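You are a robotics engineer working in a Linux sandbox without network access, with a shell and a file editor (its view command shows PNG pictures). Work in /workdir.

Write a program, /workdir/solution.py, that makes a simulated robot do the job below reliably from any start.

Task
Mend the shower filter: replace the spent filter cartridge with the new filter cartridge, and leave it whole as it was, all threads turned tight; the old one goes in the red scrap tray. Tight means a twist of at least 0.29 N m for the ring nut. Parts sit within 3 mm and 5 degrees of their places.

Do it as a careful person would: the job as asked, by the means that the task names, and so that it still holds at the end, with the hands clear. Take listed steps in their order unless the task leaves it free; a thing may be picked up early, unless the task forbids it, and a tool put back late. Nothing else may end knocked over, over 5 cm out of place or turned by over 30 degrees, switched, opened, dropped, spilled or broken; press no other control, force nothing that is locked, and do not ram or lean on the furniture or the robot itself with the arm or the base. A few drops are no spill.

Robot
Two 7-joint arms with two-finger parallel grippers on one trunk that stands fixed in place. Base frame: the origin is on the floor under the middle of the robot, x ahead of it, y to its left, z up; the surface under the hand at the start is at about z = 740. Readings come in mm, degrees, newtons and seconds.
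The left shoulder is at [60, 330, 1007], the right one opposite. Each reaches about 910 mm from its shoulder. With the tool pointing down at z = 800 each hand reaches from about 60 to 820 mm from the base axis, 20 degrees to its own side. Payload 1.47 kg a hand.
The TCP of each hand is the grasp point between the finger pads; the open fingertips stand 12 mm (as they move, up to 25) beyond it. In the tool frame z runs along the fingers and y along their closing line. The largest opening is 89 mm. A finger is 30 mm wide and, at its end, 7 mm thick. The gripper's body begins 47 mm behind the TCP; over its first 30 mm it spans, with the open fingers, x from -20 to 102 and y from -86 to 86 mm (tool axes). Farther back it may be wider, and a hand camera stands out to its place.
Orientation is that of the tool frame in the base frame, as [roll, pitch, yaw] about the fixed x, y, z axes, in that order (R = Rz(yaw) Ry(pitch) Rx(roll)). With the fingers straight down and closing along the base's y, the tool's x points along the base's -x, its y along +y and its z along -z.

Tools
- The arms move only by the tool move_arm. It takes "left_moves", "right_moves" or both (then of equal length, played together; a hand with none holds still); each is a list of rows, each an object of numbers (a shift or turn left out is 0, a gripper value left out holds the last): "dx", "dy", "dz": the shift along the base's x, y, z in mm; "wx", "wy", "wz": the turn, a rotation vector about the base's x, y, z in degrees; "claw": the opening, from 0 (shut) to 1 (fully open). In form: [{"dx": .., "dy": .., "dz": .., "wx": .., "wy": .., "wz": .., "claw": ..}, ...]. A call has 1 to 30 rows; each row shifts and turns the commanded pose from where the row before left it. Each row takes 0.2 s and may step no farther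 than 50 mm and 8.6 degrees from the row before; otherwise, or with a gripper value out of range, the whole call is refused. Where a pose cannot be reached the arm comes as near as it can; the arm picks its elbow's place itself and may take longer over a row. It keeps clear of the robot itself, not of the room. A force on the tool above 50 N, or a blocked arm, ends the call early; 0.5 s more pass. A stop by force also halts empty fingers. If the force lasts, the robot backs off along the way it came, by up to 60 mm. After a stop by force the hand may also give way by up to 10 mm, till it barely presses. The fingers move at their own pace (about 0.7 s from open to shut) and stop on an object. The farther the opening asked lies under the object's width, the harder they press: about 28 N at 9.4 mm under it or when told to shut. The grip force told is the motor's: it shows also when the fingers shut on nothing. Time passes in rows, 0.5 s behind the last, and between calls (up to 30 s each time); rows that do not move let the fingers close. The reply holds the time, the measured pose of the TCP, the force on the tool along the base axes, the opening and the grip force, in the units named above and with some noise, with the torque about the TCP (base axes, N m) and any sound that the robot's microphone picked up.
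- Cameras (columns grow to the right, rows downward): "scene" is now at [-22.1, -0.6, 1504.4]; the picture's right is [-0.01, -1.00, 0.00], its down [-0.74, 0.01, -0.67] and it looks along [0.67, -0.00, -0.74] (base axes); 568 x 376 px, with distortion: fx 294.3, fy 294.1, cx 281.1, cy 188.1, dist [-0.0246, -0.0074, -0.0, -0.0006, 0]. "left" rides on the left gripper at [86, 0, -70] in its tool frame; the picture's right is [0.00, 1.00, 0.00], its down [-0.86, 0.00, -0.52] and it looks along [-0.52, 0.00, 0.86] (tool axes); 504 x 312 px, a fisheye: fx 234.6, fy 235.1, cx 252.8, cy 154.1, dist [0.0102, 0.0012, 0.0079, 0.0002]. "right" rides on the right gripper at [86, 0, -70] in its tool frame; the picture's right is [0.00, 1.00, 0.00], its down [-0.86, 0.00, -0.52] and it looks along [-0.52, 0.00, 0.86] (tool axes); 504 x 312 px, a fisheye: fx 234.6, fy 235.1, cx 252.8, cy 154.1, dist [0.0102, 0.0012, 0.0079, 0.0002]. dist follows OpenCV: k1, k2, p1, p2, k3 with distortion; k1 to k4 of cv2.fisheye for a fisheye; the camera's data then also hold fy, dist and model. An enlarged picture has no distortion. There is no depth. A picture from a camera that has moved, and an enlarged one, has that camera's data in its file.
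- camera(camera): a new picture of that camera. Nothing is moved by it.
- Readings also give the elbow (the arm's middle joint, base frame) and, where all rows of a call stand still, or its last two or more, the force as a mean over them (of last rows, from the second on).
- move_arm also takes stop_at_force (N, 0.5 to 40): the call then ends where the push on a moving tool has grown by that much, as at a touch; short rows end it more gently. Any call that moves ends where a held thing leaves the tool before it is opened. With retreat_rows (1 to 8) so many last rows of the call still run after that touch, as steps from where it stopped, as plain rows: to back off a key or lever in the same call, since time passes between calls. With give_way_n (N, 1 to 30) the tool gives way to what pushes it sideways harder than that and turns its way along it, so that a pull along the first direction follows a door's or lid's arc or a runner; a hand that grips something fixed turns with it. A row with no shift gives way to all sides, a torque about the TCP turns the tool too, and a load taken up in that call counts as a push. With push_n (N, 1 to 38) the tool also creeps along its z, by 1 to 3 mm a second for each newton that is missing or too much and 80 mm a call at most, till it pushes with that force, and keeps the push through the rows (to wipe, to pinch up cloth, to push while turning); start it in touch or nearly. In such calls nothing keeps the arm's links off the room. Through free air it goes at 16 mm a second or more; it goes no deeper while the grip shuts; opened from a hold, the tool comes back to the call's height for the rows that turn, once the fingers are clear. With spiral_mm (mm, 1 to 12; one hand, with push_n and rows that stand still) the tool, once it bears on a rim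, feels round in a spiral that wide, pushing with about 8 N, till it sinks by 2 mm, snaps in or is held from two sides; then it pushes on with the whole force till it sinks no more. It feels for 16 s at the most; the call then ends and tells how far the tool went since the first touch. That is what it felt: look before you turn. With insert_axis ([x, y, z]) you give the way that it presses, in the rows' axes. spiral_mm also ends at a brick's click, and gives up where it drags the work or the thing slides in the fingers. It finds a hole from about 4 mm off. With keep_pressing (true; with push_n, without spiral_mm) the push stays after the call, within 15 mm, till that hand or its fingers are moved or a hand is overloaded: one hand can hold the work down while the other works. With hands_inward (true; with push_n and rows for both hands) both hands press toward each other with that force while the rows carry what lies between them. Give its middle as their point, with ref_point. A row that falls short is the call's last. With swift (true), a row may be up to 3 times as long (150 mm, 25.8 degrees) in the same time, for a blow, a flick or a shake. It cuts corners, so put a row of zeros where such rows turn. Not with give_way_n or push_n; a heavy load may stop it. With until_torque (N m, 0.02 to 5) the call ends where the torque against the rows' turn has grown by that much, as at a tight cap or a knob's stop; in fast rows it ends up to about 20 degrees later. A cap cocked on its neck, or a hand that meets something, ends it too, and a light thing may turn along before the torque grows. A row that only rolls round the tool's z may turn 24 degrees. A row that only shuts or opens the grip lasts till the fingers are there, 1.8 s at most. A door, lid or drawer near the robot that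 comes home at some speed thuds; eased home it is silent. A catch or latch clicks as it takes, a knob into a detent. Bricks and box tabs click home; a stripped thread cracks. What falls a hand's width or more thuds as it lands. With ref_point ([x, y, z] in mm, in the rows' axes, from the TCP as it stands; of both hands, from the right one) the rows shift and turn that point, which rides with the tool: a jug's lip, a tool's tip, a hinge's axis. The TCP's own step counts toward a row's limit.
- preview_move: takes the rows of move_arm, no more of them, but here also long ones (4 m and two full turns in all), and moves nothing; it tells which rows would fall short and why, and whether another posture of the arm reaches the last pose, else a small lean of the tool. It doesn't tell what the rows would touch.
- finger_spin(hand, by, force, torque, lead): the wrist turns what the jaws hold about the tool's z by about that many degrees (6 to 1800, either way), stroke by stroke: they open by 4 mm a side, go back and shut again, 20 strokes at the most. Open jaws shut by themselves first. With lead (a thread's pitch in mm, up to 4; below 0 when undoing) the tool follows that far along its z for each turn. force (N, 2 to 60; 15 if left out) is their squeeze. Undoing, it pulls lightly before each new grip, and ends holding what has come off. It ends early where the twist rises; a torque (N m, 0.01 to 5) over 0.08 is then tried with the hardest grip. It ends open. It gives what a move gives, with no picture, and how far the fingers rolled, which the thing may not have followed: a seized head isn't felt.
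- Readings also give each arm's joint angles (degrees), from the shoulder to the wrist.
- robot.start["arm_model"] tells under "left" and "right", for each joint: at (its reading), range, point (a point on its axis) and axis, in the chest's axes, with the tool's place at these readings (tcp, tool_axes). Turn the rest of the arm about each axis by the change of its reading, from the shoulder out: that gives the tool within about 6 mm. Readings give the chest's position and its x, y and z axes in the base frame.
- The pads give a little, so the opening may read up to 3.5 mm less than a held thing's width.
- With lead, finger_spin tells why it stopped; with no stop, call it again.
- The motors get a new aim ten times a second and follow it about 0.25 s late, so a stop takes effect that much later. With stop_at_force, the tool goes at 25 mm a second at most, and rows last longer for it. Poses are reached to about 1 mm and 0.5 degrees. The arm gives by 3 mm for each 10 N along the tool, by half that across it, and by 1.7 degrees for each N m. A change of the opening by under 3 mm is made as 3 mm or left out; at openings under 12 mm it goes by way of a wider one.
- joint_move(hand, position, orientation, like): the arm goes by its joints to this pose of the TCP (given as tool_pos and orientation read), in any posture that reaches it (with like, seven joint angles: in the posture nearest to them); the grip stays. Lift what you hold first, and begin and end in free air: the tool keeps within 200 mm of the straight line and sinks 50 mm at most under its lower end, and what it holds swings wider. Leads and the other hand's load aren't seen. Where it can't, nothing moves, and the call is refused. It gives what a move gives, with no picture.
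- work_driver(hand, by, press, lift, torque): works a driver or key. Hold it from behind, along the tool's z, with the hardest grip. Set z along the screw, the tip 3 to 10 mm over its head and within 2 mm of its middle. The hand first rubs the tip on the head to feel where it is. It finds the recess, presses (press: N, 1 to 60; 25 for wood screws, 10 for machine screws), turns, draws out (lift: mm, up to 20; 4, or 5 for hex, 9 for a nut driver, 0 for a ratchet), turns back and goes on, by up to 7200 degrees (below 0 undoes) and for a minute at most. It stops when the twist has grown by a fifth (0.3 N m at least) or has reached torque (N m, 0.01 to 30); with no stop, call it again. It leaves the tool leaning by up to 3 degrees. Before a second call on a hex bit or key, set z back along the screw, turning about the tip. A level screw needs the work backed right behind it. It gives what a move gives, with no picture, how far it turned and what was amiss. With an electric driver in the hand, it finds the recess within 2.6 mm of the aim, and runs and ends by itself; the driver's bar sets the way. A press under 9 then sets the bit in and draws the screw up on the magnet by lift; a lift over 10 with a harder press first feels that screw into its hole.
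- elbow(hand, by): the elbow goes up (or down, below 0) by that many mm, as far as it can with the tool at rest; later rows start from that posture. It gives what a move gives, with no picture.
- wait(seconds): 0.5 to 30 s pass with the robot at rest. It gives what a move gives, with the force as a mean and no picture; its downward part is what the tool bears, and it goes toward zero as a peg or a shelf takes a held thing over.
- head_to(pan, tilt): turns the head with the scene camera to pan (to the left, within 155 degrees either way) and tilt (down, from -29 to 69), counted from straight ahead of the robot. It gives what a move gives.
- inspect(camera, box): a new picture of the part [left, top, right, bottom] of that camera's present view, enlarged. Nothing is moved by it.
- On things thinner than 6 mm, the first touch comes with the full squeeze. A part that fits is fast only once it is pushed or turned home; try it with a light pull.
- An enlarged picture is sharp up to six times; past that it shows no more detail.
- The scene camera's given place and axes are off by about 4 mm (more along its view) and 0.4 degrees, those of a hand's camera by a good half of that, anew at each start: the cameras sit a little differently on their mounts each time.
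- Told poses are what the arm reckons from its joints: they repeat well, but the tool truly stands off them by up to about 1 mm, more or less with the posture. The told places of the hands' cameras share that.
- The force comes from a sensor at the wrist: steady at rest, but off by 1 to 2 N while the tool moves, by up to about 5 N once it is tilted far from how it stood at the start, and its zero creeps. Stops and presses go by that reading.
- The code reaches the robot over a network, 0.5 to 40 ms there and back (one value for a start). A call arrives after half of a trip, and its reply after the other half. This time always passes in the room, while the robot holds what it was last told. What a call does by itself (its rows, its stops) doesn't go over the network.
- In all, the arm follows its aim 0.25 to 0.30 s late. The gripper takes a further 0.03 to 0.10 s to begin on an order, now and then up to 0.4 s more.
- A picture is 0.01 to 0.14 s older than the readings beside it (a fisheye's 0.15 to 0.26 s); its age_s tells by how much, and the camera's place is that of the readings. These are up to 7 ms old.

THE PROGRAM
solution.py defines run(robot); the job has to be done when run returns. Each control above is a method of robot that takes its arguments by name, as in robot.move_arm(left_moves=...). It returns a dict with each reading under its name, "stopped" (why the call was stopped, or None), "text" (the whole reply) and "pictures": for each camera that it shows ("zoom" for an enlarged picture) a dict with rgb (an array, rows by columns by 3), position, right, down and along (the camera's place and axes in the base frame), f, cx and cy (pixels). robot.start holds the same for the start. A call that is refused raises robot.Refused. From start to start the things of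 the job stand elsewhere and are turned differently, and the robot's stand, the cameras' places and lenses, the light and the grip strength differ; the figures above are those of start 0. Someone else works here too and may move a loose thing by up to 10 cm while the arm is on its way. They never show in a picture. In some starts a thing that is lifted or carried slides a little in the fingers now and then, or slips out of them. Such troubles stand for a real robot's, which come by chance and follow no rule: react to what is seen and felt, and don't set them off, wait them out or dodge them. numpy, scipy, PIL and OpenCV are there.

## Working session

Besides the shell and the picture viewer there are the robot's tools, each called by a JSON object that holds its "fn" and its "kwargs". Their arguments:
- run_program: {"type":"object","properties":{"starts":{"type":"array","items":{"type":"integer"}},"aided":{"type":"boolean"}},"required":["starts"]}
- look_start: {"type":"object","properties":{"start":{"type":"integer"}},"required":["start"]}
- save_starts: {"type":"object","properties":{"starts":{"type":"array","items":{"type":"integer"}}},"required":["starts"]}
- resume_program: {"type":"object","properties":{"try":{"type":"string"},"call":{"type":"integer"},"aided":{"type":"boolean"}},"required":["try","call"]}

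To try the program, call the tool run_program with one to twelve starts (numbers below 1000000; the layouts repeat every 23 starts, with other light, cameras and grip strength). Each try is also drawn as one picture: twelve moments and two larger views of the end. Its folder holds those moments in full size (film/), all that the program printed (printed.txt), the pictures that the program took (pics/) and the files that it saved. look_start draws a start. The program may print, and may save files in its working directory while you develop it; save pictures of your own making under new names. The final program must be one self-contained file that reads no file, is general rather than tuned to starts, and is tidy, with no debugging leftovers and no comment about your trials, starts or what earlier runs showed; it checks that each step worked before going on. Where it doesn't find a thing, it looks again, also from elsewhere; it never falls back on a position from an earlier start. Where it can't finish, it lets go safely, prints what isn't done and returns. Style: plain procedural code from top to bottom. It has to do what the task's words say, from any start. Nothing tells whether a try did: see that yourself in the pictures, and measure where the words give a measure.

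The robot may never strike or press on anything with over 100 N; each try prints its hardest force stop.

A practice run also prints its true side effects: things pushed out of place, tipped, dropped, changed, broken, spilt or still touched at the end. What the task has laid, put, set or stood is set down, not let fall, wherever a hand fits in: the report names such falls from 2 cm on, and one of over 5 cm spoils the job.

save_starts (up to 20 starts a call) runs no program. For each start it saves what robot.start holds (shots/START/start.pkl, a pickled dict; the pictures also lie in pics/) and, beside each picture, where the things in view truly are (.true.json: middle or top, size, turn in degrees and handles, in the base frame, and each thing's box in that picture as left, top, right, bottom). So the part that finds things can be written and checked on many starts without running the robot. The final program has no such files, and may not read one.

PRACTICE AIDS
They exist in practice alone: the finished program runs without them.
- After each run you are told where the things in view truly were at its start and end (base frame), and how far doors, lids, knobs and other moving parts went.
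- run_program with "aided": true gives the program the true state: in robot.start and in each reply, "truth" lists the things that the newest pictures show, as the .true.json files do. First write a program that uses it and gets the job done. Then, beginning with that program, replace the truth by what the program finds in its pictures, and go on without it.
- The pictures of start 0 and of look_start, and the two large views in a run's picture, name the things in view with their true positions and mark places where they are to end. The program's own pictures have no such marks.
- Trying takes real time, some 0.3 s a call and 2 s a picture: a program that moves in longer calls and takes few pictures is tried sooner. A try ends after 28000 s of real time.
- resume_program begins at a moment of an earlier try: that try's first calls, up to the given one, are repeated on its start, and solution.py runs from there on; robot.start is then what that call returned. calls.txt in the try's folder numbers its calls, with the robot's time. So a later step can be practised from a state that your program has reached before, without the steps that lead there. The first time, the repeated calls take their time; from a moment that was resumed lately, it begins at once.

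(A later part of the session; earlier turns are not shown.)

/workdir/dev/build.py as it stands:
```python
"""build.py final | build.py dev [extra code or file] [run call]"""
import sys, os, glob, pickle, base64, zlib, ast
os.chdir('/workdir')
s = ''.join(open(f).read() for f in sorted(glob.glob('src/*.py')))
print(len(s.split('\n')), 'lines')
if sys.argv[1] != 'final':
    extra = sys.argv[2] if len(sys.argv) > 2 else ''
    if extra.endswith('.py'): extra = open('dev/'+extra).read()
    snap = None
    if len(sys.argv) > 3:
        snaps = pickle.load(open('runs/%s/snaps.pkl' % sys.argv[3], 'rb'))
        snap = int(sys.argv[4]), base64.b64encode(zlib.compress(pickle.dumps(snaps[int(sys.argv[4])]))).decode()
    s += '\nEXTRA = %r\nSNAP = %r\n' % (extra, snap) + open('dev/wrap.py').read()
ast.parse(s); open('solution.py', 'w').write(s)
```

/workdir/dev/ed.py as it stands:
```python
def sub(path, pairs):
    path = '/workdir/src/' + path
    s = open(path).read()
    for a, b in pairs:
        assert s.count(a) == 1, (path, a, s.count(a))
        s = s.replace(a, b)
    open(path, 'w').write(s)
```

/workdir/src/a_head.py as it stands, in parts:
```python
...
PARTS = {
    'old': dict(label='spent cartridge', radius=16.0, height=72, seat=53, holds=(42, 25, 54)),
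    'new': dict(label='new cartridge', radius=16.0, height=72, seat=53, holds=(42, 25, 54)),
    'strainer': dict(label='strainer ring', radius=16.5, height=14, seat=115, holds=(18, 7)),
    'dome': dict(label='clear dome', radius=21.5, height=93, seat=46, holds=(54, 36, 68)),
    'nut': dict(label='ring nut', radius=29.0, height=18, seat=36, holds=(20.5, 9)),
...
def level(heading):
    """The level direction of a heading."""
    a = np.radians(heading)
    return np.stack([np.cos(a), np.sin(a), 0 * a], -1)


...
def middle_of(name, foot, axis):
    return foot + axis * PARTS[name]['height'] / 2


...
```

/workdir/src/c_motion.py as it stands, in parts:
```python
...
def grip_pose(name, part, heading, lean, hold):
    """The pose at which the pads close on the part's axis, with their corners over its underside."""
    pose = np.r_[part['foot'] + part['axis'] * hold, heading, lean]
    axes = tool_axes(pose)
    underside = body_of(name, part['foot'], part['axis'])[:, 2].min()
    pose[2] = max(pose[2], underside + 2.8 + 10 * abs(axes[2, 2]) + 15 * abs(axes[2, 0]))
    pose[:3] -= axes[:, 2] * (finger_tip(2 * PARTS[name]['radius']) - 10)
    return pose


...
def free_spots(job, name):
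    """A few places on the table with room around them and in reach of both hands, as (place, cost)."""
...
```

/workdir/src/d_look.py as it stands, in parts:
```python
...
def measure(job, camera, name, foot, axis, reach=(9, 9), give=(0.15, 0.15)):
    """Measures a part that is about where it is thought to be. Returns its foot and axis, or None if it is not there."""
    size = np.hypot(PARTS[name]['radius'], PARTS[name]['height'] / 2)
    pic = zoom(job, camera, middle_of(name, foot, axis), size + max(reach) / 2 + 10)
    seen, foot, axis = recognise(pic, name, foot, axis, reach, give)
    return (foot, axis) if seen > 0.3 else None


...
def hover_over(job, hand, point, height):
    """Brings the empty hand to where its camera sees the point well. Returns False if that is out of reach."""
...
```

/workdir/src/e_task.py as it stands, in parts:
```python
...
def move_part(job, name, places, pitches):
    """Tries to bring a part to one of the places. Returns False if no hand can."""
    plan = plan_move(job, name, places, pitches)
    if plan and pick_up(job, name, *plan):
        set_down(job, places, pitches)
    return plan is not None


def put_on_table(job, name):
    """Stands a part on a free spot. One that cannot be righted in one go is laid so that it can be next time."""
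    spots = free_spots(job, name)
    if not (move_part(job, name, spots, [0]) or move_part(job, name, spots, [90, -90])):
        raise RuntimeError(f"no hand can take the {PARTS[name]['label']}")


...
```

```bash
cd /workdir/dev && python3 - <<'E'
from ed import sub
sub('c_motion.py', [('''    """The pose at which the pads close on the part's axis, with their corners over its underside."""
    pose = np.r_[part['foot'] + part['axis'] * hold, heading, lean]
''', '''    """The pose at which the pads close on the part's axis, with their corners over its underside.
    A part that stands on its head is taken a little short, so that the corners also clear the side it is laid on."""
    short = 3 * np.sign(lean) * level(heading) * (part['axis'][2] < -0.9)
    pose = np.r_[part['foot'] + part['axis'] * hold - short, heading, lean]
''')])
E
cat > x_stage.py <<'E'
_steps = []
def views(job, name):
    p = job['parts'][name]
    for hand, h in (('right', 150), ('left', 150)):
        if hover_over(job, hand, middle_of(name, p['foot'], p['axis']), h):
            measure(job, hand, name, p['foot'], p['axis'])
def flip(job, name):
    p = job['parts'][name]; p['foot'] = p['foot']+p['axis']*PARTS[name]['height']; p['axis'] = -p['axis']
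def next_step(job):
    k = len(_steps); _steps.append(1)
    if k == 0: flip(job, 'strainer'); put_on_table(job, 'strainer')
    if k == 1: views(job, 'strainer'); put_on_table(job, 'strainer')
    if k == 2: views(job, 'strainer'); print(move_part(job, 'nut', free_spots(job, 'nut'), [0]))
    if k == 3: views(job, 'nut'); views(job, 'dome'); flip(job, 'nut'); put_on_table(job, 'nut')
    if k == 4: views(job, 'nut'); put_on_table(job, 'nut')
    if k == 5: views(job, 'nut'); print(move_part(job, 'dome', free_spots(job, 'dome'), [90, -90]))
    if k == 6: views(job, 'dome'); flip(job, 'dome'); put_on_table(job, 'dome')
    if k == 7: views(job, 'dome')
    return k < 7
E
cd .. && python3 dev/build.py dev x_stage.py 024_start0 416
```

```text
1154 lines
```

{"fn": "resume_program", "kwargs": {"try": "024_start0", "call": 416, "aided": true}}

```text
start 0: the program ran to its end; ended at 1016 s after 235 calls; force stops 0; side effects: none; picture: runs/026_start0/film.png
truly, at the start (base frame, mm): new filter cartridge middle [541.0, -120.0, 776.0], turned -98.0 degrees; strainer ring middle [658.0, -100.0, 862.0], turned -90.0 degrees; clear filter dome middle [658.0, -100.0, 832.0], turned -90.0 degrees; ring nut middle [658.0, -100.0, 785.0], turned -90.0 degrees; spent filter cartridge middle [658.0, -100.0, 829.0], turned -90.0 degrees; scrap top [698.0, 160.0, 744.0], turned -90.0 degrees
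truly, at the end (base frame, mm): new filter cartridge middle [541.0, -120.0, 776.0], turned -98.0 degrees; strainer ring middle [431.0, -220.0, 756.0], turned -174.0 degrees; clear filter dome middle [523.0, 27.0, 763.0], turned -43.0 degrees; ring nut middle [456.0, 214.0, 749.0], turned 134.0 degrees; spent filter cartridge middle [703.0, 162.0, 780.0], turned 61.0 degrees; scrap top [698.0, 160.0, 744.0], turned -90.0 degrees
Setback: the ring nut slipped out of the fingers.
Done.
END t=1016 cpu=23 made slips=0
```

```bash
cd /workdir && grep -v "ident old\|ident new\|tray" runs/026_start0/log.txt | cut -c1-200
```

```text
== stock call 416 t=651 free
   #5 s ident strainer at [ 431. -221.  747.] seen 0.94 [ 427.7 -221.1  740.3] tilt 0 head 143 | true [431.0, -220.0, 747.0] tilt 0 err [-3.3 -1.1  0.3]
   #6 s ident dome at [530.  20. 787.] seen 0.77 [537.4  21.4 833.4] tilt 180 head -169 | true [530.0, 20.0, 786.0] tilt 0 err [7.4 1.4 0.9]
   #7 s ident nut at [530.  20. 749.] seen 0.55 [528.4  21.2 740.3] tilt 0 head 152 | true [530.0, 20.0, 749.0] tilt 0 err [-1.6  1.2  0.3]
pick_up t=656 strainer right [ 442.7 -226.7  771.2  -26.6  -45. ] twist 42 hold 18
   #8 r strainer seen 0.96 [ 431.8 -220.9  754.3] tilt 179.8 moved [ 0.9 -0.1 -0.1] | true [431.0, -220.0, 747.0] tilt 0 err [ 0.8 -0.9  0.3]
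   #9 r strainer seen 0.94 [ 431.3 -220.7  754.4] tilt 179.8 moved [-0.5  0.2  0. ] | true [431.0, -220.0, 747.0] tilt 0 err [ 0.3 -0.7  0.4]
   #10 r strainer seen 0.75 [ 430.6 -220.7  772.2] tilt 180.0 moved [-0.1 -0.1 -0.2] | true [430.0, -220.0, 765.0] tilt 0 err [ 0.6 -0.7  0.2]
   #11 r strainer seen 0.77 [ 428.3 -213.8  774.3] tilt 90.3 moved [-0.1  0.   0.3] | true [430.0, -220.0, 774.0] tilt 90 err [ 0.3 -0.5  0.3]
lower t=680 [ 423.5 -197.3  770.   -73.4   45.2] twist 93 now [ 423.5 -197.9  788.5  -73.4   45.1] held [-2.4 -0.2 21. ] False
let_go t=683 [ 424.  -197.7  770.4  -73.3   45. ]
   #12 r strainer seen 0.99 [ 427.9 -214.3  757. ] tilt 90.2 moved [-0.7 -0.7 -0.2] | true [430.0, -221.0, 757.0] tilt 90 err [-0.1  0.   0. ]
== stock call 443 t=686 free
   #17 s ident strainer at [ 430. -221.  757.] seen 0.94 [ 425.2 -214.6  756.8] tilt 90 head -74 | true [430.0, -221.0, 757.0] tilt 90 err [-2.9 -0.3 -0.1]
   #18 s ident dome at [530.  20. 787.] seen 0.77 [528.4  21.1 740.3] tilt 0 head 2 | true [530.0, 20.0, 786.0] tilt 0 err [-1.6  1.1  0.8]
   #19 s ident nut at [530.  20. 749.] seen 0.53 [528.5  21.2 740.3] tilt 0 head -175 | true [530.0, 20.0, 749.0] tilt 0 err [-1.5  1.2  0.3]
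   #20 r strainer seen 1.00 [ 428.4 -214.7  756.7] tilt 90.2 moved [ 0.5 -0.4 -0.3] | true [430.0, -221.0, 757.0] tilt 90 err [ 0.4 -0.4 -0.3]
   #21 l strainer seen 0.99 [ 428.2 -214.4  756.8] tilt 90.2 moved [ 0.4 -0.2 -0.2] | true [430.0, -221.0, 757.0] tilt 90 err [ 0.2 -0.1 -0.2]
pick_up t=708 strainer right [ 433.  -231.5  771.5  106.7    0. ] twist 268 hold 18
   #22 r strainer seen 1.00 [ 427.5 -213.1  757.2] tilt 90.2 moved [-0.3  1.2  0.2] | true [430.0, -221.0, 757.0] tilt 90 err [-0.5  1.2  0.2]
   #23 r strainer seen 0.89 [ 427.8 -213.3  757.2] tilt 90.2 moved [ 0.3 -0.2  0. ] | true [430.0, -221.0, 757.0] tilt 90 err [-0.2  1.   0.2]
   #24 r strainer seen 0.64 [ 428.4 -213.2  773.8] tilt 90.2 moved [ 0.1  0.1 -0.7] | true [431.0, -221.0, 774.0] tilt 90 err [-0.6  1.1 -0.2]
   #25 r strainer seen 0.75 [ 428.4 -212.5  763.6] tilt 87.1 moved [ -0.4   0.7 -11.2] | true [429.0, -220.0, 764.0] tilt 90 err [ 0.2  0.5 -0. ]
lower t=736 [ 431.7 -233.4  782.7 -263.4    3. ] twist 278 now [ 431.4 -233.3  790.2 -263.6    2.8] held [-19.2   0.2  26.9] False
let_go t=738 [ 432.7 -233.4  781.9 -263.6    3.3]
   #26 r strainer seen 1.00 [ 429.6 -212.1  756.3] tilt 90.3 moved [-0.4  0.8  0.1] | true [431.0, -220.0, 756.0] tilt 90 err [-0.6  1.   0.2]
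== stock call 480 t=742 free
   #31 s ident strainer at [ 430. -219.  756.] seen 0.93 [ 428.1 -227.7  756.9] tilt 90 head 96 | true [431.0, -220.0, 756.0] tilt 90 err [-3.6 -0.7  0.9]
   #32 s ident dome at [530.  20. 787.] seen 0.77 [528.4  21.1 740.3] tilt 0 head -4 | true [530.0, 20.0, 786.0] tilt 0 err [-1.6  1.1  0.8]
   #33 s ident nut at [530.  20. 749.] seen 0.56 [528.5  21.2 740.3] tilt 0 head 144 | true [530.0, 20.0, 749.0] tilt 0 err [-1.5  1.2  0.3]
   #34 r strainer seen 1.00 [ 430.1 -213.7  756.2] tilt 90.3 moved [ 0.5 -1.6 -0. ] | true [431.0, -220.0, 756.0] tilt 90 err [-0.1 -0.6  0.2]
   #35 l strainer seen 0.95 [ 429.9 -213.4  756.5] tilt 90.3 moved [ 0.3 -1.4  0.2] | true [431.0, -220.0, 756.0] tilt 90 err [-0.3 -0.4  0.4]
False
== stock call 497 t=766 free
   #40 s ident strainer at [ 430. -219.  756.] seen 0.93 [ 428.1 -227.7  756.9] tilt 90 head 96 | true [431.0, -220.0, 756.0] tilt 90 err [-3.6 -0.7  0.9]
   #41 s ident dome at [530.  20. 787.] seen 0.77 [528.4  21.1 740.3] tilt 0 head -1 | true [530.0, 20.0, 786.0] tilt 0 err [-1.6  1.1  0.8]
   #42 s ident nut at [530.  20. 749.] seen 0.53 [528.4  21.2 740.3] tilt 0 head 178 | true [530.0, 20.0, 749.0] tilt 0 err [-1.6  1.2  0.3]
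   #43 r nut seen 0.48 [530.5  19.8 740.7] tilt 0.1 moved [ 0.5 -0.2  0.3] | true [530.0, 20.0, 749.0] tilt 0 err [ 0.5 -0.2  0.7]
   #44 l nut seen 0.58 [530.1  20.  740.9] tilt 0.1 moved [0.1 0.  0.6] | true [530.0, 20.0, 749.0] tilt 0 err [0.1 0.  0.9]
   #45 r dome seen 0.88 [530.3  19.6 740.5] tilt 0.1 moved [-0.2 -0.2  0.3] | true [530.0, 20.0, 786.0] tilt 0 err [ 0.2 -0.4  1. ]
   #46 l dome seen 0.90 [530.3  19.7 740.7] tilt 0.1 moved [-0.2 -0.1  0.5] | true [530.0, 20.0, 786.0] tilt 0 err [ 0.2 -0.2  1.2]
pick_up t=812 nut right [519.1  21.2 768.7  -6.3  45. ] twist 44 hold 20.5
   #47 r nut seen 0.45 [531.1  19.7 759.2] tilt 176.6 moved [ 1.2 -0.3  0.9] | true [530.0, 20.0, 749.0] tilt 0 err [ 0.6 -0.3  1.2]
   #48 r nut seen 0.86 [529.7  19.9 758.5] tilt 179.8 moved [-1.5  0.2 -0.7] | true [530.0, 20.0, 749.0] tilt 0 err [-0.3 -0.2  0.5]
   #49 r nut seen 0.80 [531.6  19.6 868.7] tilt 179.9 moved [ 1.5 -0.5  0. ] | true [531.0, 20.0, 859.0] tilt 0 err [ 0.6 -0.4  0.7]
   #50 r nut seen 0.84 [433.1 -68.  787.5] tilt 89.9 moved [ 0.  -0.   0.4] | true [429.0, -59.0, 788.0] tilt 90 err [ 0.1 -1.  -0.5]
lower t=845 [439.  -77.6 782.3 -63.9 -45.1] twist 98 now [439.4 -77.4 800.5 -63.9 -45.2] held [-1.6 -0.3 16.7] False
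let_go t=848 [439.6 -78.2 781.8 -64.2 -44.9]
   #51 r nut seen 0.81 [415.4 -78.3 769.8] tilt 90.2 moved [-19.2  -9.6   1. ] | true [411.0, -69.0, 769.0] tilt 90 err [ 0.5 -1.2  0.8]
== stock call 545 t=852 free
   #56 s ident strainer at [ 430. -219.  756.] seen 0.94 [ 428.1 -227.7  756.9] tilt 90 head 96 | true [431.0, -220.0, 756.0] tilt 90 err [-3.6 -0.7  0.9]
   #57 s ident dome at [530.  20. 787.] seen 0.82 [528.8  20.8 740.3] tilt 0 head -18 | true [531.0, 20.0, 786.0] tilt 0 err [-2.2  0.8  0.8]
   #58 s ident nut at [412. -70. 770.] seen 0.92 [404.2 -60.6 769.5] tilt 90 head -64 | true [411.0, -69.0, 769.0] tilt 90 err [-2.8  0.3  0.4]
   #59 r nut seen 0.94 [415.2 -78.  769.5] tilt 90.2 moved [-0.3  0.3 -0.3] | true [411.0, -69.0, 769.0] tilt 90 err [ 0.2 -0.9  0.5]
   #60 l nut seen 0.97 [414.7 -78.1 770.1] tilt 90.2 moved [-0.8  0.2  0.3] | true [411.0, -69.0, 769.0] tilt 90 err [-0.3 -1.   1.1]
pick_up t=874 nut right [402.7 -52.1 777.  295.8  50. ] twist 103 hold 20.5
   #61 r nut seen 0.49 [414.  -77.5 770. ] tilt 90.2 moved [-1.4  0.8  0.2] | true [411.0, -69.0, 769.0] tilt 90 err [-0.9 -0.4  1. ]
   #62 r nut seen 0.72 [414.5 -77.5 770.4] tilt 94.6 moved [0.5 0.  0.3] | true [411.0, -69.0, 769.0] tilt 90 err [-0.4 -0.4  0.6]
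   #63 r nut seen 0.66 [414.5 -77.8 788.1] tilt 94.8 moved [ 0.  -0.8 -0.1] | true [411.0, -69.0, 787.0] tilt 90 err [-0.4 -0.8  0.4]
      t=899 right [454.7, 213.2, 788.3] F [0.0, 0.2, -1.2] ['stopped in row 21 (right hand): the held thing left the tool; the commanded pose is now the measured one']
Setback: the ring nut slipped out of the fingers.
== stock call 575 t=899 free
   #68 s ident strainer at [ 430. -219.  756.] seen 0.94 [ 428.1 -227.7  756.9] tilt 90 head 96 | true [431.0, -220.0, 756.0] tilt 90 err [-3.6 -0.7  0.9]
   #69 s ident dome at [530.  20. 787.] seen 0.82 [537.9  21.1 833.4] tilt 180 head -176 | true [531.0, 20.0, 786.0] tilt 0 err [6.9 1.1 0.9]
   #70 s ident nut at [450. 221. 762.] seen 0.52 [453.3 216.7 740.3] tilt 0 head -142 | true [456.0, 214.0, 749.0] tilt 180 err [-2.7  2.7  0.3]
   #71 r nut seen 0.66 [456.  213.9 740.9] tilt 0.0 moved [ 2.7 -2.9  0.5] | true [456.0, 214.0, 749.0] tilt 180 err [ 0.  -0.1  0.9]
   #72 l nut seen 0.61 [455.5 214.1 740.5] tilt 0.0 moved [ 2.2 -2.6  0.1] | true [456.0, 214.0, 749.0] tilt 180 err [-0.5  0.1  0.5]
pick_up t=927 dome left [523.1  17.2 805.3  19.6  35. ] twist 54 hold 54
   #73 l dome seen 0.95 [530.4  19.4 740.3] tilt 0.1 moved [-0.1 -0.4  0.1] | true [531.0, 20.0, 786.0] tilt 0 err [-0.7 -0.6  0.8]
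   #74 l dome seen 0.75 [530.5  19.5 740.4] tilt 0.1 moved [0.1 0.  0.1] | true [531.0, 20.0, 786.0] tilt 0 err [-0.5 -0.5  0.9]
   #75 l dome seen 0.82 [530.5  19.7 758.9] tilt 0.4 moved [-0.5 -0.1  0.5] | true [531.0, 20.0, 805.0] tilt 1 err [-0.8 -0.2  0.4]
   #76 l dome seen 0.77 [498.2 -14.8 780.9] tilt 90.3 moved [-0.   0.2  0.2] | true [530.0, 19.0, 780.0] tilt 90 err [-0.1  0.3  0.7]
lower t=948 [542.6  33.  768.9  46.6 -55.2] twist 78 now [542.5  32.9 787.5  46.7 -55. ] held [31.1  0.2 57.1] False
let_go t=950 [542.7  32.7 771.3  46.7 -55.7]
   #77 l dome seen 0.91 [490.5  -6.4 764.9] tilt 92.1 moved [-7.7  7.8  0. ] | true [523.0, 27.0, 763.0] tilt 92 err [ 0.  -0.2  0.2]
True
== stock call 610 t=954 free
   #82 s ident strainer at [ 430. -219.  756.] seen 0.93 [ 428.1 -227.7  756.9] tilt 90 head 96 | true [431.0, -220.0, 756.0] tilt 90 err [-3.6 -0.7  0.9]
   #83 s ident dome at [523.  27. 763.] seen 0.93 [560.7  69.1 761.8] tilt 89 head -134 | true [523.0, 27.0, 763.0] tilt 92 err [ 5.3  8.7 -0.1]
   #84 s ident nut at [453. 217. 749.] seen 0.52 [453.4 216.7 740.3] tilt 0 head -137 | true [456.0, 214.0, 749.0] tilt 180 err [-2.6  2.7  0.3]
   #85 r dome seen 0.94 [562.4  66.9 761.5] tilt 88.7 moved [ 1.7 -2.2 -0.3] | true [523.0, 27.0, 763.0] tilt 92 err [ 7.1  6.5 -0.4]
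   #86 l dome seen 0.95 [562.5  67.4 761.7] tilt 88.7 moved [ 1.9 -1.7 -0.2] | true [523.0, 27.0, 763.0] tilt 92 err [ 7.2  7.  -0.3]
pick_up t=979 dome left [539.4  47.1 773.4  46.  -38. ] twist 77 hold 54
   #87 l dome seen 0.88 [490.6  -6.4 764.5] tilt 91.3 moved [-5.4 -8.6  0.6] | true [523.0, 27.0, 763.0] tilt 92 err [-0.   0.1  0.4]
== stock call 632 t=988 free
   #92 s ident strainer at [ 430. -219.  756.] seen 0.94 [ 428.1 -227.7  756.9] tilt 90 head 96 | true [431.0, -220.0, 756.0] tilt 90 err [-3.6 -0.7  0.9]
   #93 s ident dome at [523.  27. 763.] seen 0.92 [560.7  69.1 761.8] tilt 89 head -134 | true [523.0, 27.0, 763.0] tilt 92 err [ 5.4  8.7 -0.1]
   #94 s ident nut at [453. 217. 749.] seen 0.53 [453.4 216.7 740.3] tilt 0 head -146 | true [456.0, 214.0, 749.0] tilt 180 err [-2.6  2.7  0.3]
   #95 r dome seen 0.94 [562.2  67.2 761.7] tilt 88.7 moved [ 1.5 -1.8 -0.1] | true [523.0, 27.0, 763.0] tilt 92 err [ 6.9  6.8 -0.3]
   #96 l dome seen 0.95 [562.4  67.4 761.7] tilt 88.7 moved [ 1.6 -1.7 -0.2] | true [523.0, 27.0, 763.0] tilt 92 err [ 7.   7.  -0.3]
Done.
```

```bash
cd /workdir && wc -l src/*.py && cat src/a_head.py src/b_vision.py
```

```text
  118 src/a_head.py
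  194 src/b_vision.py
  294 src/c_motion.py
  226 src/d_look.py
  321 src/e_task.py
 1153 total
"""Replaces the cartridge of the shower filter, using the scene camera, the hand cameras and touch.

Lengths are in mm, angles in degrees. A pose of a hand is [x, y, z, heading, lean]: the fingers close
level and across the heading, and point down and, by the lean, along the heading.
A part is told by the middle of its foot and by its axis, which points from the foot to the top.
"""
import cv2
import numpy as np
from scipy.spatial.transform import Rotation

UP = np.array([0.0, 0.0, 1.0])
SIDE = {'left': 1, 'right': -1}
TABLE_GUESS = 740.0

# seat: the foot's height over the table in the whole filter; holds: where the pads may grip, over the foot.
PARTS = {
    'old': dict(label='spent cartridge', radius=16.0, height=72, seat=53, holds=(42, 25, 54)),
    'new': dict(label='new cartridge', radius=16.0, height=72, seat=53, holds=(42, 25, 54)),
    'strainer': dict(label='strainer ring', radius=16.5, height=14, seat=115, holds=(18, 7)),
    'dome': dict(label='clear dome', radius=21.5, height=93, seat=46, holds=(54, 36, 68)),
    'nut': dict(label='ring nut', radius=29.0, height=18, seat=36, holds=(20.5, 9)),
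}
BUILD_ORDER = ['new', 'strainer', 'dome', 'nut']
PITCH = 1.4
THREAD_LENGTH = 8.5
NUT_SAG = 12.0
TIGHT = 0.29


# ---------------------------------------------------------------- geometry

def unit(v):
    return v / np.maximum(np.linalg.norm(v, axis=-1, keepdims=True), 1e-9)


def ramp(x, low, high):
    return np.clip((x - low) / (high - low), 0, 1)


def wrap(angle):
    return (angle + 180) % 360 - 180


def level(heading):
    """The level direction of a heading."""
    a = np.radians(heading)
    return np.stack([np.cos(a), np.sin(a), 0 * a], -1)


def heading_of(v):
    return np.degrees(np.arctan2(v[..., 1], v[..., 0]))


def tilt_of(axis):
    return np.degrees(np.arccos(np.clip(axis[2], -1, 1)))


def frame_of(axis):
    """A right-handed frame whose third column is the axis."""
    first = unit(np.cross([0, 1, 0] if abs(axis[2]) > 0.7 else UP, axis))
    return np.column_stack([first, np.cross(axis, first), axis])


def middle_of(name, foot, axis):
    return foot + axis * PARTS[name]['height'] / 2


def body_of(name, foot, axis):
    """Points on the mantle of a part."""
    part = PARTS[name]
    ring = part['radius'] * level(np.arange(0, 360, 30)) @ frame_of(axis).T
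    return np.vstack([foot + ring + axis * z for z in np.linspace(0, part['height'], 2 + part['height'] // 30)])


def tool_axes(pose):
    return Rotation.from_euler('ZY', [pose[3], -pose[4]], degrees=True).as_matrix() * [-1, 1, -1]


def raised(pose, by):
    return pose + [0, 0, by, 0, 0]


def finger_tip(width):
    """How far the fingertips stand beyond the TCP at that opening."""
    return np.sqrt(55 ** 2 - (width / 2 - 9) ** 2) - 30


def hand_points(width):
    """Points on the fingers, palm, camera and wrist, in the tool frame."""
    half, tip = width / 2, finger_tip(width)
    fingers = [(half, tip), (half + 7, tip), (half, tip - 25), (half + 14, tip - 25), (half + 42, tip - 52),
               (half + 42, -77)]
    points = [(x, side * y, z) for y, z in fingers for x in (-15, 0, 15) for side in (-1, 1)]
    points += [(x, y, -47) for x in (-20, 20) for y in (-40, -20, 0, 20, 40)]
    points += [(x, y, z) for x, z in ((60, -55), (97, -66), (102, -95)) for y in (-24, 0, 24)]
    points += [(x, y, z) for x, y, _ in 45 * level(np.arange(0, 360, 45)) for z in (-100, -150, -200, -250)]
    return np.array(points)


def shoulder(hand):
    return np.array([60.0, 330.0 * SIDE[hand], 1007.0])


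def twist_of(hand, pose):
    """The heading against the line from the shoulder. The wrist can turn from just over 0 to just under 360."""
    return (SIDE[hand] * (pose[3] - heading_of(pose[:3] - shoulder(hand))) + 5) % 360 - 5


def twisted(hand, point, twist):
    """The heading that has that twist at that point."""
    return heading_of(point - shoulder(hand)) + SIDE[hand] * twist


def spare_reach(hand, pose):
    along = tool_axes(pose)[:, 2]
    arm = pose[:3] - 247 * along - shoulder(hand)
    return 649 - np.hypot(arm @ along, np.linalg.norm(np.cross(arm, along)) - 76)


# ---------------------------------------------------------------- pictures

# Each part is round. Its profile runs from the foot outward and up, as (radius, height, colour of the
# surface from there to the next point): 1 is the part's own colour, 2 is white and 0 is neither.
CARTRIDGE = [(4.5, 0, 1), (16, 0.01, 1), (16, 5.6, 1), (15.55, 5.61, 2), (15.55, 56, 1), (16, 56.01, 1), (16, 62, 1),
             (6, 62.01, 1), (6, 70.5, 1), (4.9, 72, 1), (0, 72.01, 1)]
PROFILE = {
    'new': CARTRIDGE,
    'old': [(r, z, 1) for r, z, _ in CARTRIDGE],
    'strainer': [(7.2, 0, 1), (16, 0.01, 1), (16.5, 0.5, 1), (16.5, 13.5, 1), (16.2, 14, 1), (7.2, 13.99, 1), (7.2, 0, 1)],
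    'nut': [(25.3, 0, 1), (28.2, 0.01, 1), (29, 1, 1), (29, 17.3, 1), (28.6, 18, 1), (22.2, 17.99, 1), (22.2, 15, 1),
            (25.3, 14.99, 1), (25.3, 0, 1)],
    'dome': [(0, 0, 0), (21.7, 0.01, 0), (21.7, 18.2, 1), (21.7, 20, 0), (21.7, 83, 1), (21.7, 85.3, 0), (0, 93, 0)],
}
TABLE_TINT = np.array([0.8, 1.0, 1.3])
GRID = np.stack(np.meshgrid(np.arange(300, 1050, 3.0), np.arange(-600, 600, 3.0), indexing='ij'), -1)


def project(pic, points):
    """Pixels of points in an enlarged picture."""
    d = (points - pic['eye']) @ pic['axes']
    return d[..., :2] / np.maximum(d[..., 2:], 1.0) * pic['f'] + pic['centre']


def sample(image, pixels):
    """The picture's values at those pixels, and zero beside it."""
    grid = np.asarray(pixels, np.float32).reshape(len(pixels), -1, 2)
    values = cv2.remap(image, grid[..., 0], grid[..., 1], cv2.INTER_LINEAR)
    return values.reshape(np.shape(pixels)[:-1] + image.shape[2:])


def white_balance(rgb):
    """The gains that give the blue table its usual tint in this camera."""
    rgb = cv2.blur(np.asarray(rgb, np.float32), (5, 5)).reshape(-1, 3) + 4
    tints = rgb / rgb[:, 1:2]
    bluish = (tints[:, 2] > 1.08) & (tints[:, 0] < 0.97) & (rgb[:, 1] > 35)
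    return (TABLE_TINT / np.median(tints[bluish], 0) if bluish.any() else np.ones(3)).astype(np.float32)


def colour_map(pic, name):
    """How well each pixel matches the colour of that thing, from 0 to 1. Of the dome, only the bands show."""
    r, g, b = np.moveaxis(np.log(pic['rgb'] + 4), -1, 0)
    red, blue = r - g, b - g
    if name == 'strainer':
        return ramp(np.maximum(red, blue), -0.08, -0.35)
    if name == 'new':
        return ramp(red + blue, -0.1, -0.45) * ramp(blue, 0, 0.2) * ramp(blue, 0.9, 0.7)
    if name == 'nut':
        return ramp(blue, 0.4, 0.6) * ramp(blue + 0.3 * red, 0.25, 0.42)
    if name == 'old':
        return ramp(red, 0.12, 0.42) * ramp(red + 0.45 * blue, -0.15, 0.1) * ramp(red + blue, 1.3, 0.9)
    if name == 'tray':
        return ramp(red + blue, 0.8, 1.2)
    table = ramp(np.hypot(red + 0.22, blue - 0.25), 0.22, 0.12)
    if name == 'table':
        return table
    if name == 'other':
        return ramp(red + blue, 0.8, 0.6) * (1 - table)
    grey = ramp(np.hypot(red, blue), 0.3, 0.18)
    if name == 'white':
        return grey * ramp(g, 3.7, 4.4)
    size = 2 * int(1.6 * pic['scale']) + 3
    disc = cv2.getStructuringElement(cv2.MORPH_ELLIPSE, (size, size))
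    around = cv2.morphologyEx(r, cv2.MORPH_CLOSE, disc)
    light = ramp(r - cv2.morphologyEx(r, cv2.MORPH_OPEN, disc), 0.06, 0.35) * grey
    return np.maximum(light, ramp(around - r, 0.5, 1.0)) * ramp(around, 3.2, 3.8)


def top_view(pics, name, height):
    """The colour map over GRID, as it would be for flat things at that height."""
    points = np.dstack([GRID, np.full(GRID.shape[:2], height)])
    return np.max([sample(colour_map(pic, name), project(pic, points)) for pic in pics], 0)


def first_hit(name, eye, directions):
    """Casts rays, given in the part's frame, at its profile. Returns the colours that they meet, 0 for a miss."""
    profile = np.array(PROFILE[name], float)
    r0, z0, colour = profile[:-1].T
    r1, z1, _ = profile[1:].T
    slope = (r1 - r0) / (z1 - z0)
    d = directions[:, None, :]
    k0, k1 = r0 + slope * (eye[2] - z0), slope * d[..., 2]
    a = d[..., 0] ** 2 + d[..., 1] ** 2 - k1 ** 2
    b = d[..., 0] * eye[0] + d[..., 1] * eye[1] - k0 * k1
    c = eye[0] ** 2 + eye[1] ** 2 - k0 ** 2
    root = np.sqrt(np.maximum(b * b - a * c, 0))
    t = np.stack([(-b - root) / a, (-b + root) / a])
    share = (eye[2] + t * d[..., 2] - z0) / (z1 - z0)
    t = np.where((root > 0) & (t > 0) & (share >= 0) & (share <= 1), t, np.inf).min(0)
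    return np.where(np.isfinite(t.min(1)), colour[t.argmin(1)], 0)


def outline(name, foot, axis, eye):
    """The points at which a colour of the part ends as seen from eye, the ways out of it, and where it is white."""
    frame = frame_of(axis)
    eye = (eye - foot) @ frame
    profile = np.array(PROFILE[name], float)[:, :2]
    points, tangents = [], []
    for r, z in profile:
        angles = np.linspace(0, 360, int(4 * r), endpoint=False)
        points.append(r * level(angles) + UP * z)
        tangents.append(level(angles + 90))
    for (r0, z0), (r1, z1) in zip(profile[:-1], profile[1:]):
        if r0 == r1 and abs(z1 - z0) > 3 and r0 < np.hypot(*eye[:2]):
            heights = np.linspace(z0, z1, int(abs(z1 - z0) / 1.5) + 2)[1:-1]
            for side in (-1, 1):
                angle = heading_of(eye) + side * np.degrees(np.arccos(r0 / np.hypot(*eye[:2])))
                points.append(r0 * level(angle) + np.outer(heights, UP))
                tangents.append(np.tile(UP, (len(heights), 1)))
    points = np.vstack(points)
    across = unit(np.cross(np.vstack(tangents), points - eye))
    one, other = (first_hit(name, eye, points + step * across - eye) for step in (-0.08, 0.08))
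    leads = (one == 1) | (other == 0)
    edge = one != other
    outward = across * np.where(leads, 1, -1)[:, None]
    return foot + points[edge] @ frame.T, outward[edge] @ frame.T, np.where(leads, one, other)[edge] == 2


def part_colours(pic, name):
    return np.dstack([colour_map(pic, name), colour_map(pic, 'white')])


def shift_grid(spans, step, axes):
    """Shifts of up to the two spans along the first two of the axes."""
    steps = [np.arange(-span, span + 0.01, step) for span in spans]
    return np.stack(np.meshgrid(*steps), -1).reshape(-1, 2) @ axes[:, :2].T


def match(pic, colours, name, foot, axis, shifts, step):
    """How well the part's outline follows the colours at the best of the shifts, and its foot and axis there."""
    points, outward, white = (values[::2] for values in outline(name, foot, axis, pic['eye']))
    colours = cv2.GaussianBlur(colours, (0, 0), 0.35 * step * pic['scale'])
    inside, outside = (sample(colours, project(pic, points + outward * by + shifts[:, None]))
                       for by in (-0.6 if name == 'dome' else -step, step + 0.6))
    scores = np.where(white, *(inside - outside).transpose(2, 0, 1)[::-1]).mean(1)
    return scores.max(), foot + shifts[scores.argmax()], axis


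def find_edges(pic, colours, white, pixels, normals, reach):
    """Along each normal, the offset (pixels) of the best edge out of the colour, and its quality from 0 to 1."""
    step = max(0.7, reach / 14)
    t = np.arange(-reach - 4 * step, reach + 4.5 * step, step)
    grid = pixels[:, None] + normals[:, None] * t[:, None]
    both, rgb = sample(colours, grid), sample(pic['rgb'], grid)
    colour = np.where(white[:, None], both[..., 1], both[..., 0])
    drop = np.maximum(colour[:, :-6] - colour[:, 6:], 0)
    contrast = np.linalg.norm(rgb[:, 4:-2] - rgb[:, 2:-4], axis=-1)
    t = t[3:-3]
    best = np.clip((np.sqrt(drop) * contrast * np.exp(-(t / reach) ** 2)).argmax(1), 1, len(t) - 2)
    rows = np.arange(len(best))
    near = contrast[rows[:, None], best[:, None] + [-1, 0, 1]]
    shift = np.clip((near[:, 0] - near[:, 2]) / np.minimum(2 * (near @ [1, -2, 1]), -1e-3), -1, 1)
    inside = ((pixels > 5) & (pixels < np.array(colours.shape[1::-1]) - 6)).all(1)
    return t[best] + shift * step, ramp(drop[rows, best], 0.1, 0.45) * inside


def fit(pic, colours, name, foot, axis, give):
    """Fits a part's outline to a picture. give tells how far (radians) its axis may be off, toward the camera
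    and sideways. Returns the share of the outline that was seen, the foot and the axis."""
    drift, firm = np.zeros(5), 1 / np.r_[8, 8, 8, give] ** 2
    for span in np.geomspace(2.6, 0.8, 7):
        middle, side = middle_of(name, foot, axis), pic['axes'][:, 0]
        hinge = unit(side - axis * (axis @ side) + 0.001 * frame_of(axis)[:, 0])
        hinges = np.column_stack([hinge, np.cross(axis, hinge)])
        points, outward, white = outline(name, foot, axis, pic['eye'])
        pixels = project(pic, points)
        normals = project(pic, points + outward) - pixels
        offset, quality = find_edges(pic, colours, white, pixels, unit(normals), max(2.5, span * pic['scale']))
        gap = offset / np.maximum(np.linalg.norm(normals, axis=1), 1e-3)
        slopes = np.column_stack([outward, np.cross(points - middle, outward) @ hinges])
        change = np.zeros(5)
        for width in np.array([1.5, 0.7, 0.4, 0.3]) * span:
            weight = quality / (1 + ((gap - slopes @ change) / width) ** 2) ** 2 / (0.5 * span) ** 2
            change = np.linalg.solve(slopes.T @ (slopes * weight[:, None]) + np.diag(firm),
                                     slopes.T @ (weight * gap) - firm * drift)
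        drift += change
        axis = Rotation.from_rotvec(hinges @ change[3:]).apply(axis)
        foot = middle + change[:3] - axis * PARTS[name]['height'] / 2
    return np.sum(quality * ramp(abs(gap), 0.6, 0.25)) / max(len(gap), 1), foot, axis



def recognise(pic, name, foot, axis, reach, give):
    """The best fit near a pose, as in fit. The axis is kept unless another one fits clearly better."""
    colours, middle = part_colours(pic, name), middle_of(name, foot, axis)
    shifts = shift_grid(reach, 1.5, pic['axes'])
    fits = []
    for pitch, free in ((0, False), (0, True), (-14, True), (14, True))[:4 if give else 1]:
        turned = Rotation.from_rotvec(pitch * pic['axes'][:, 0], degrees=True).apply(axis)
        _, *start = match(pic, colours, name, middle - turned * PARTS[name]['height'] / 2, turned, shifts, 1.0)
        fits.append(fit(pic, colours, name, *start, give if free else (0.001, 0.001)))
    best = max(fits, key=lambda found: found[0])
    return best if best[0] > 1.15 * fits[0][0] + 0.03 else fits[0]
```

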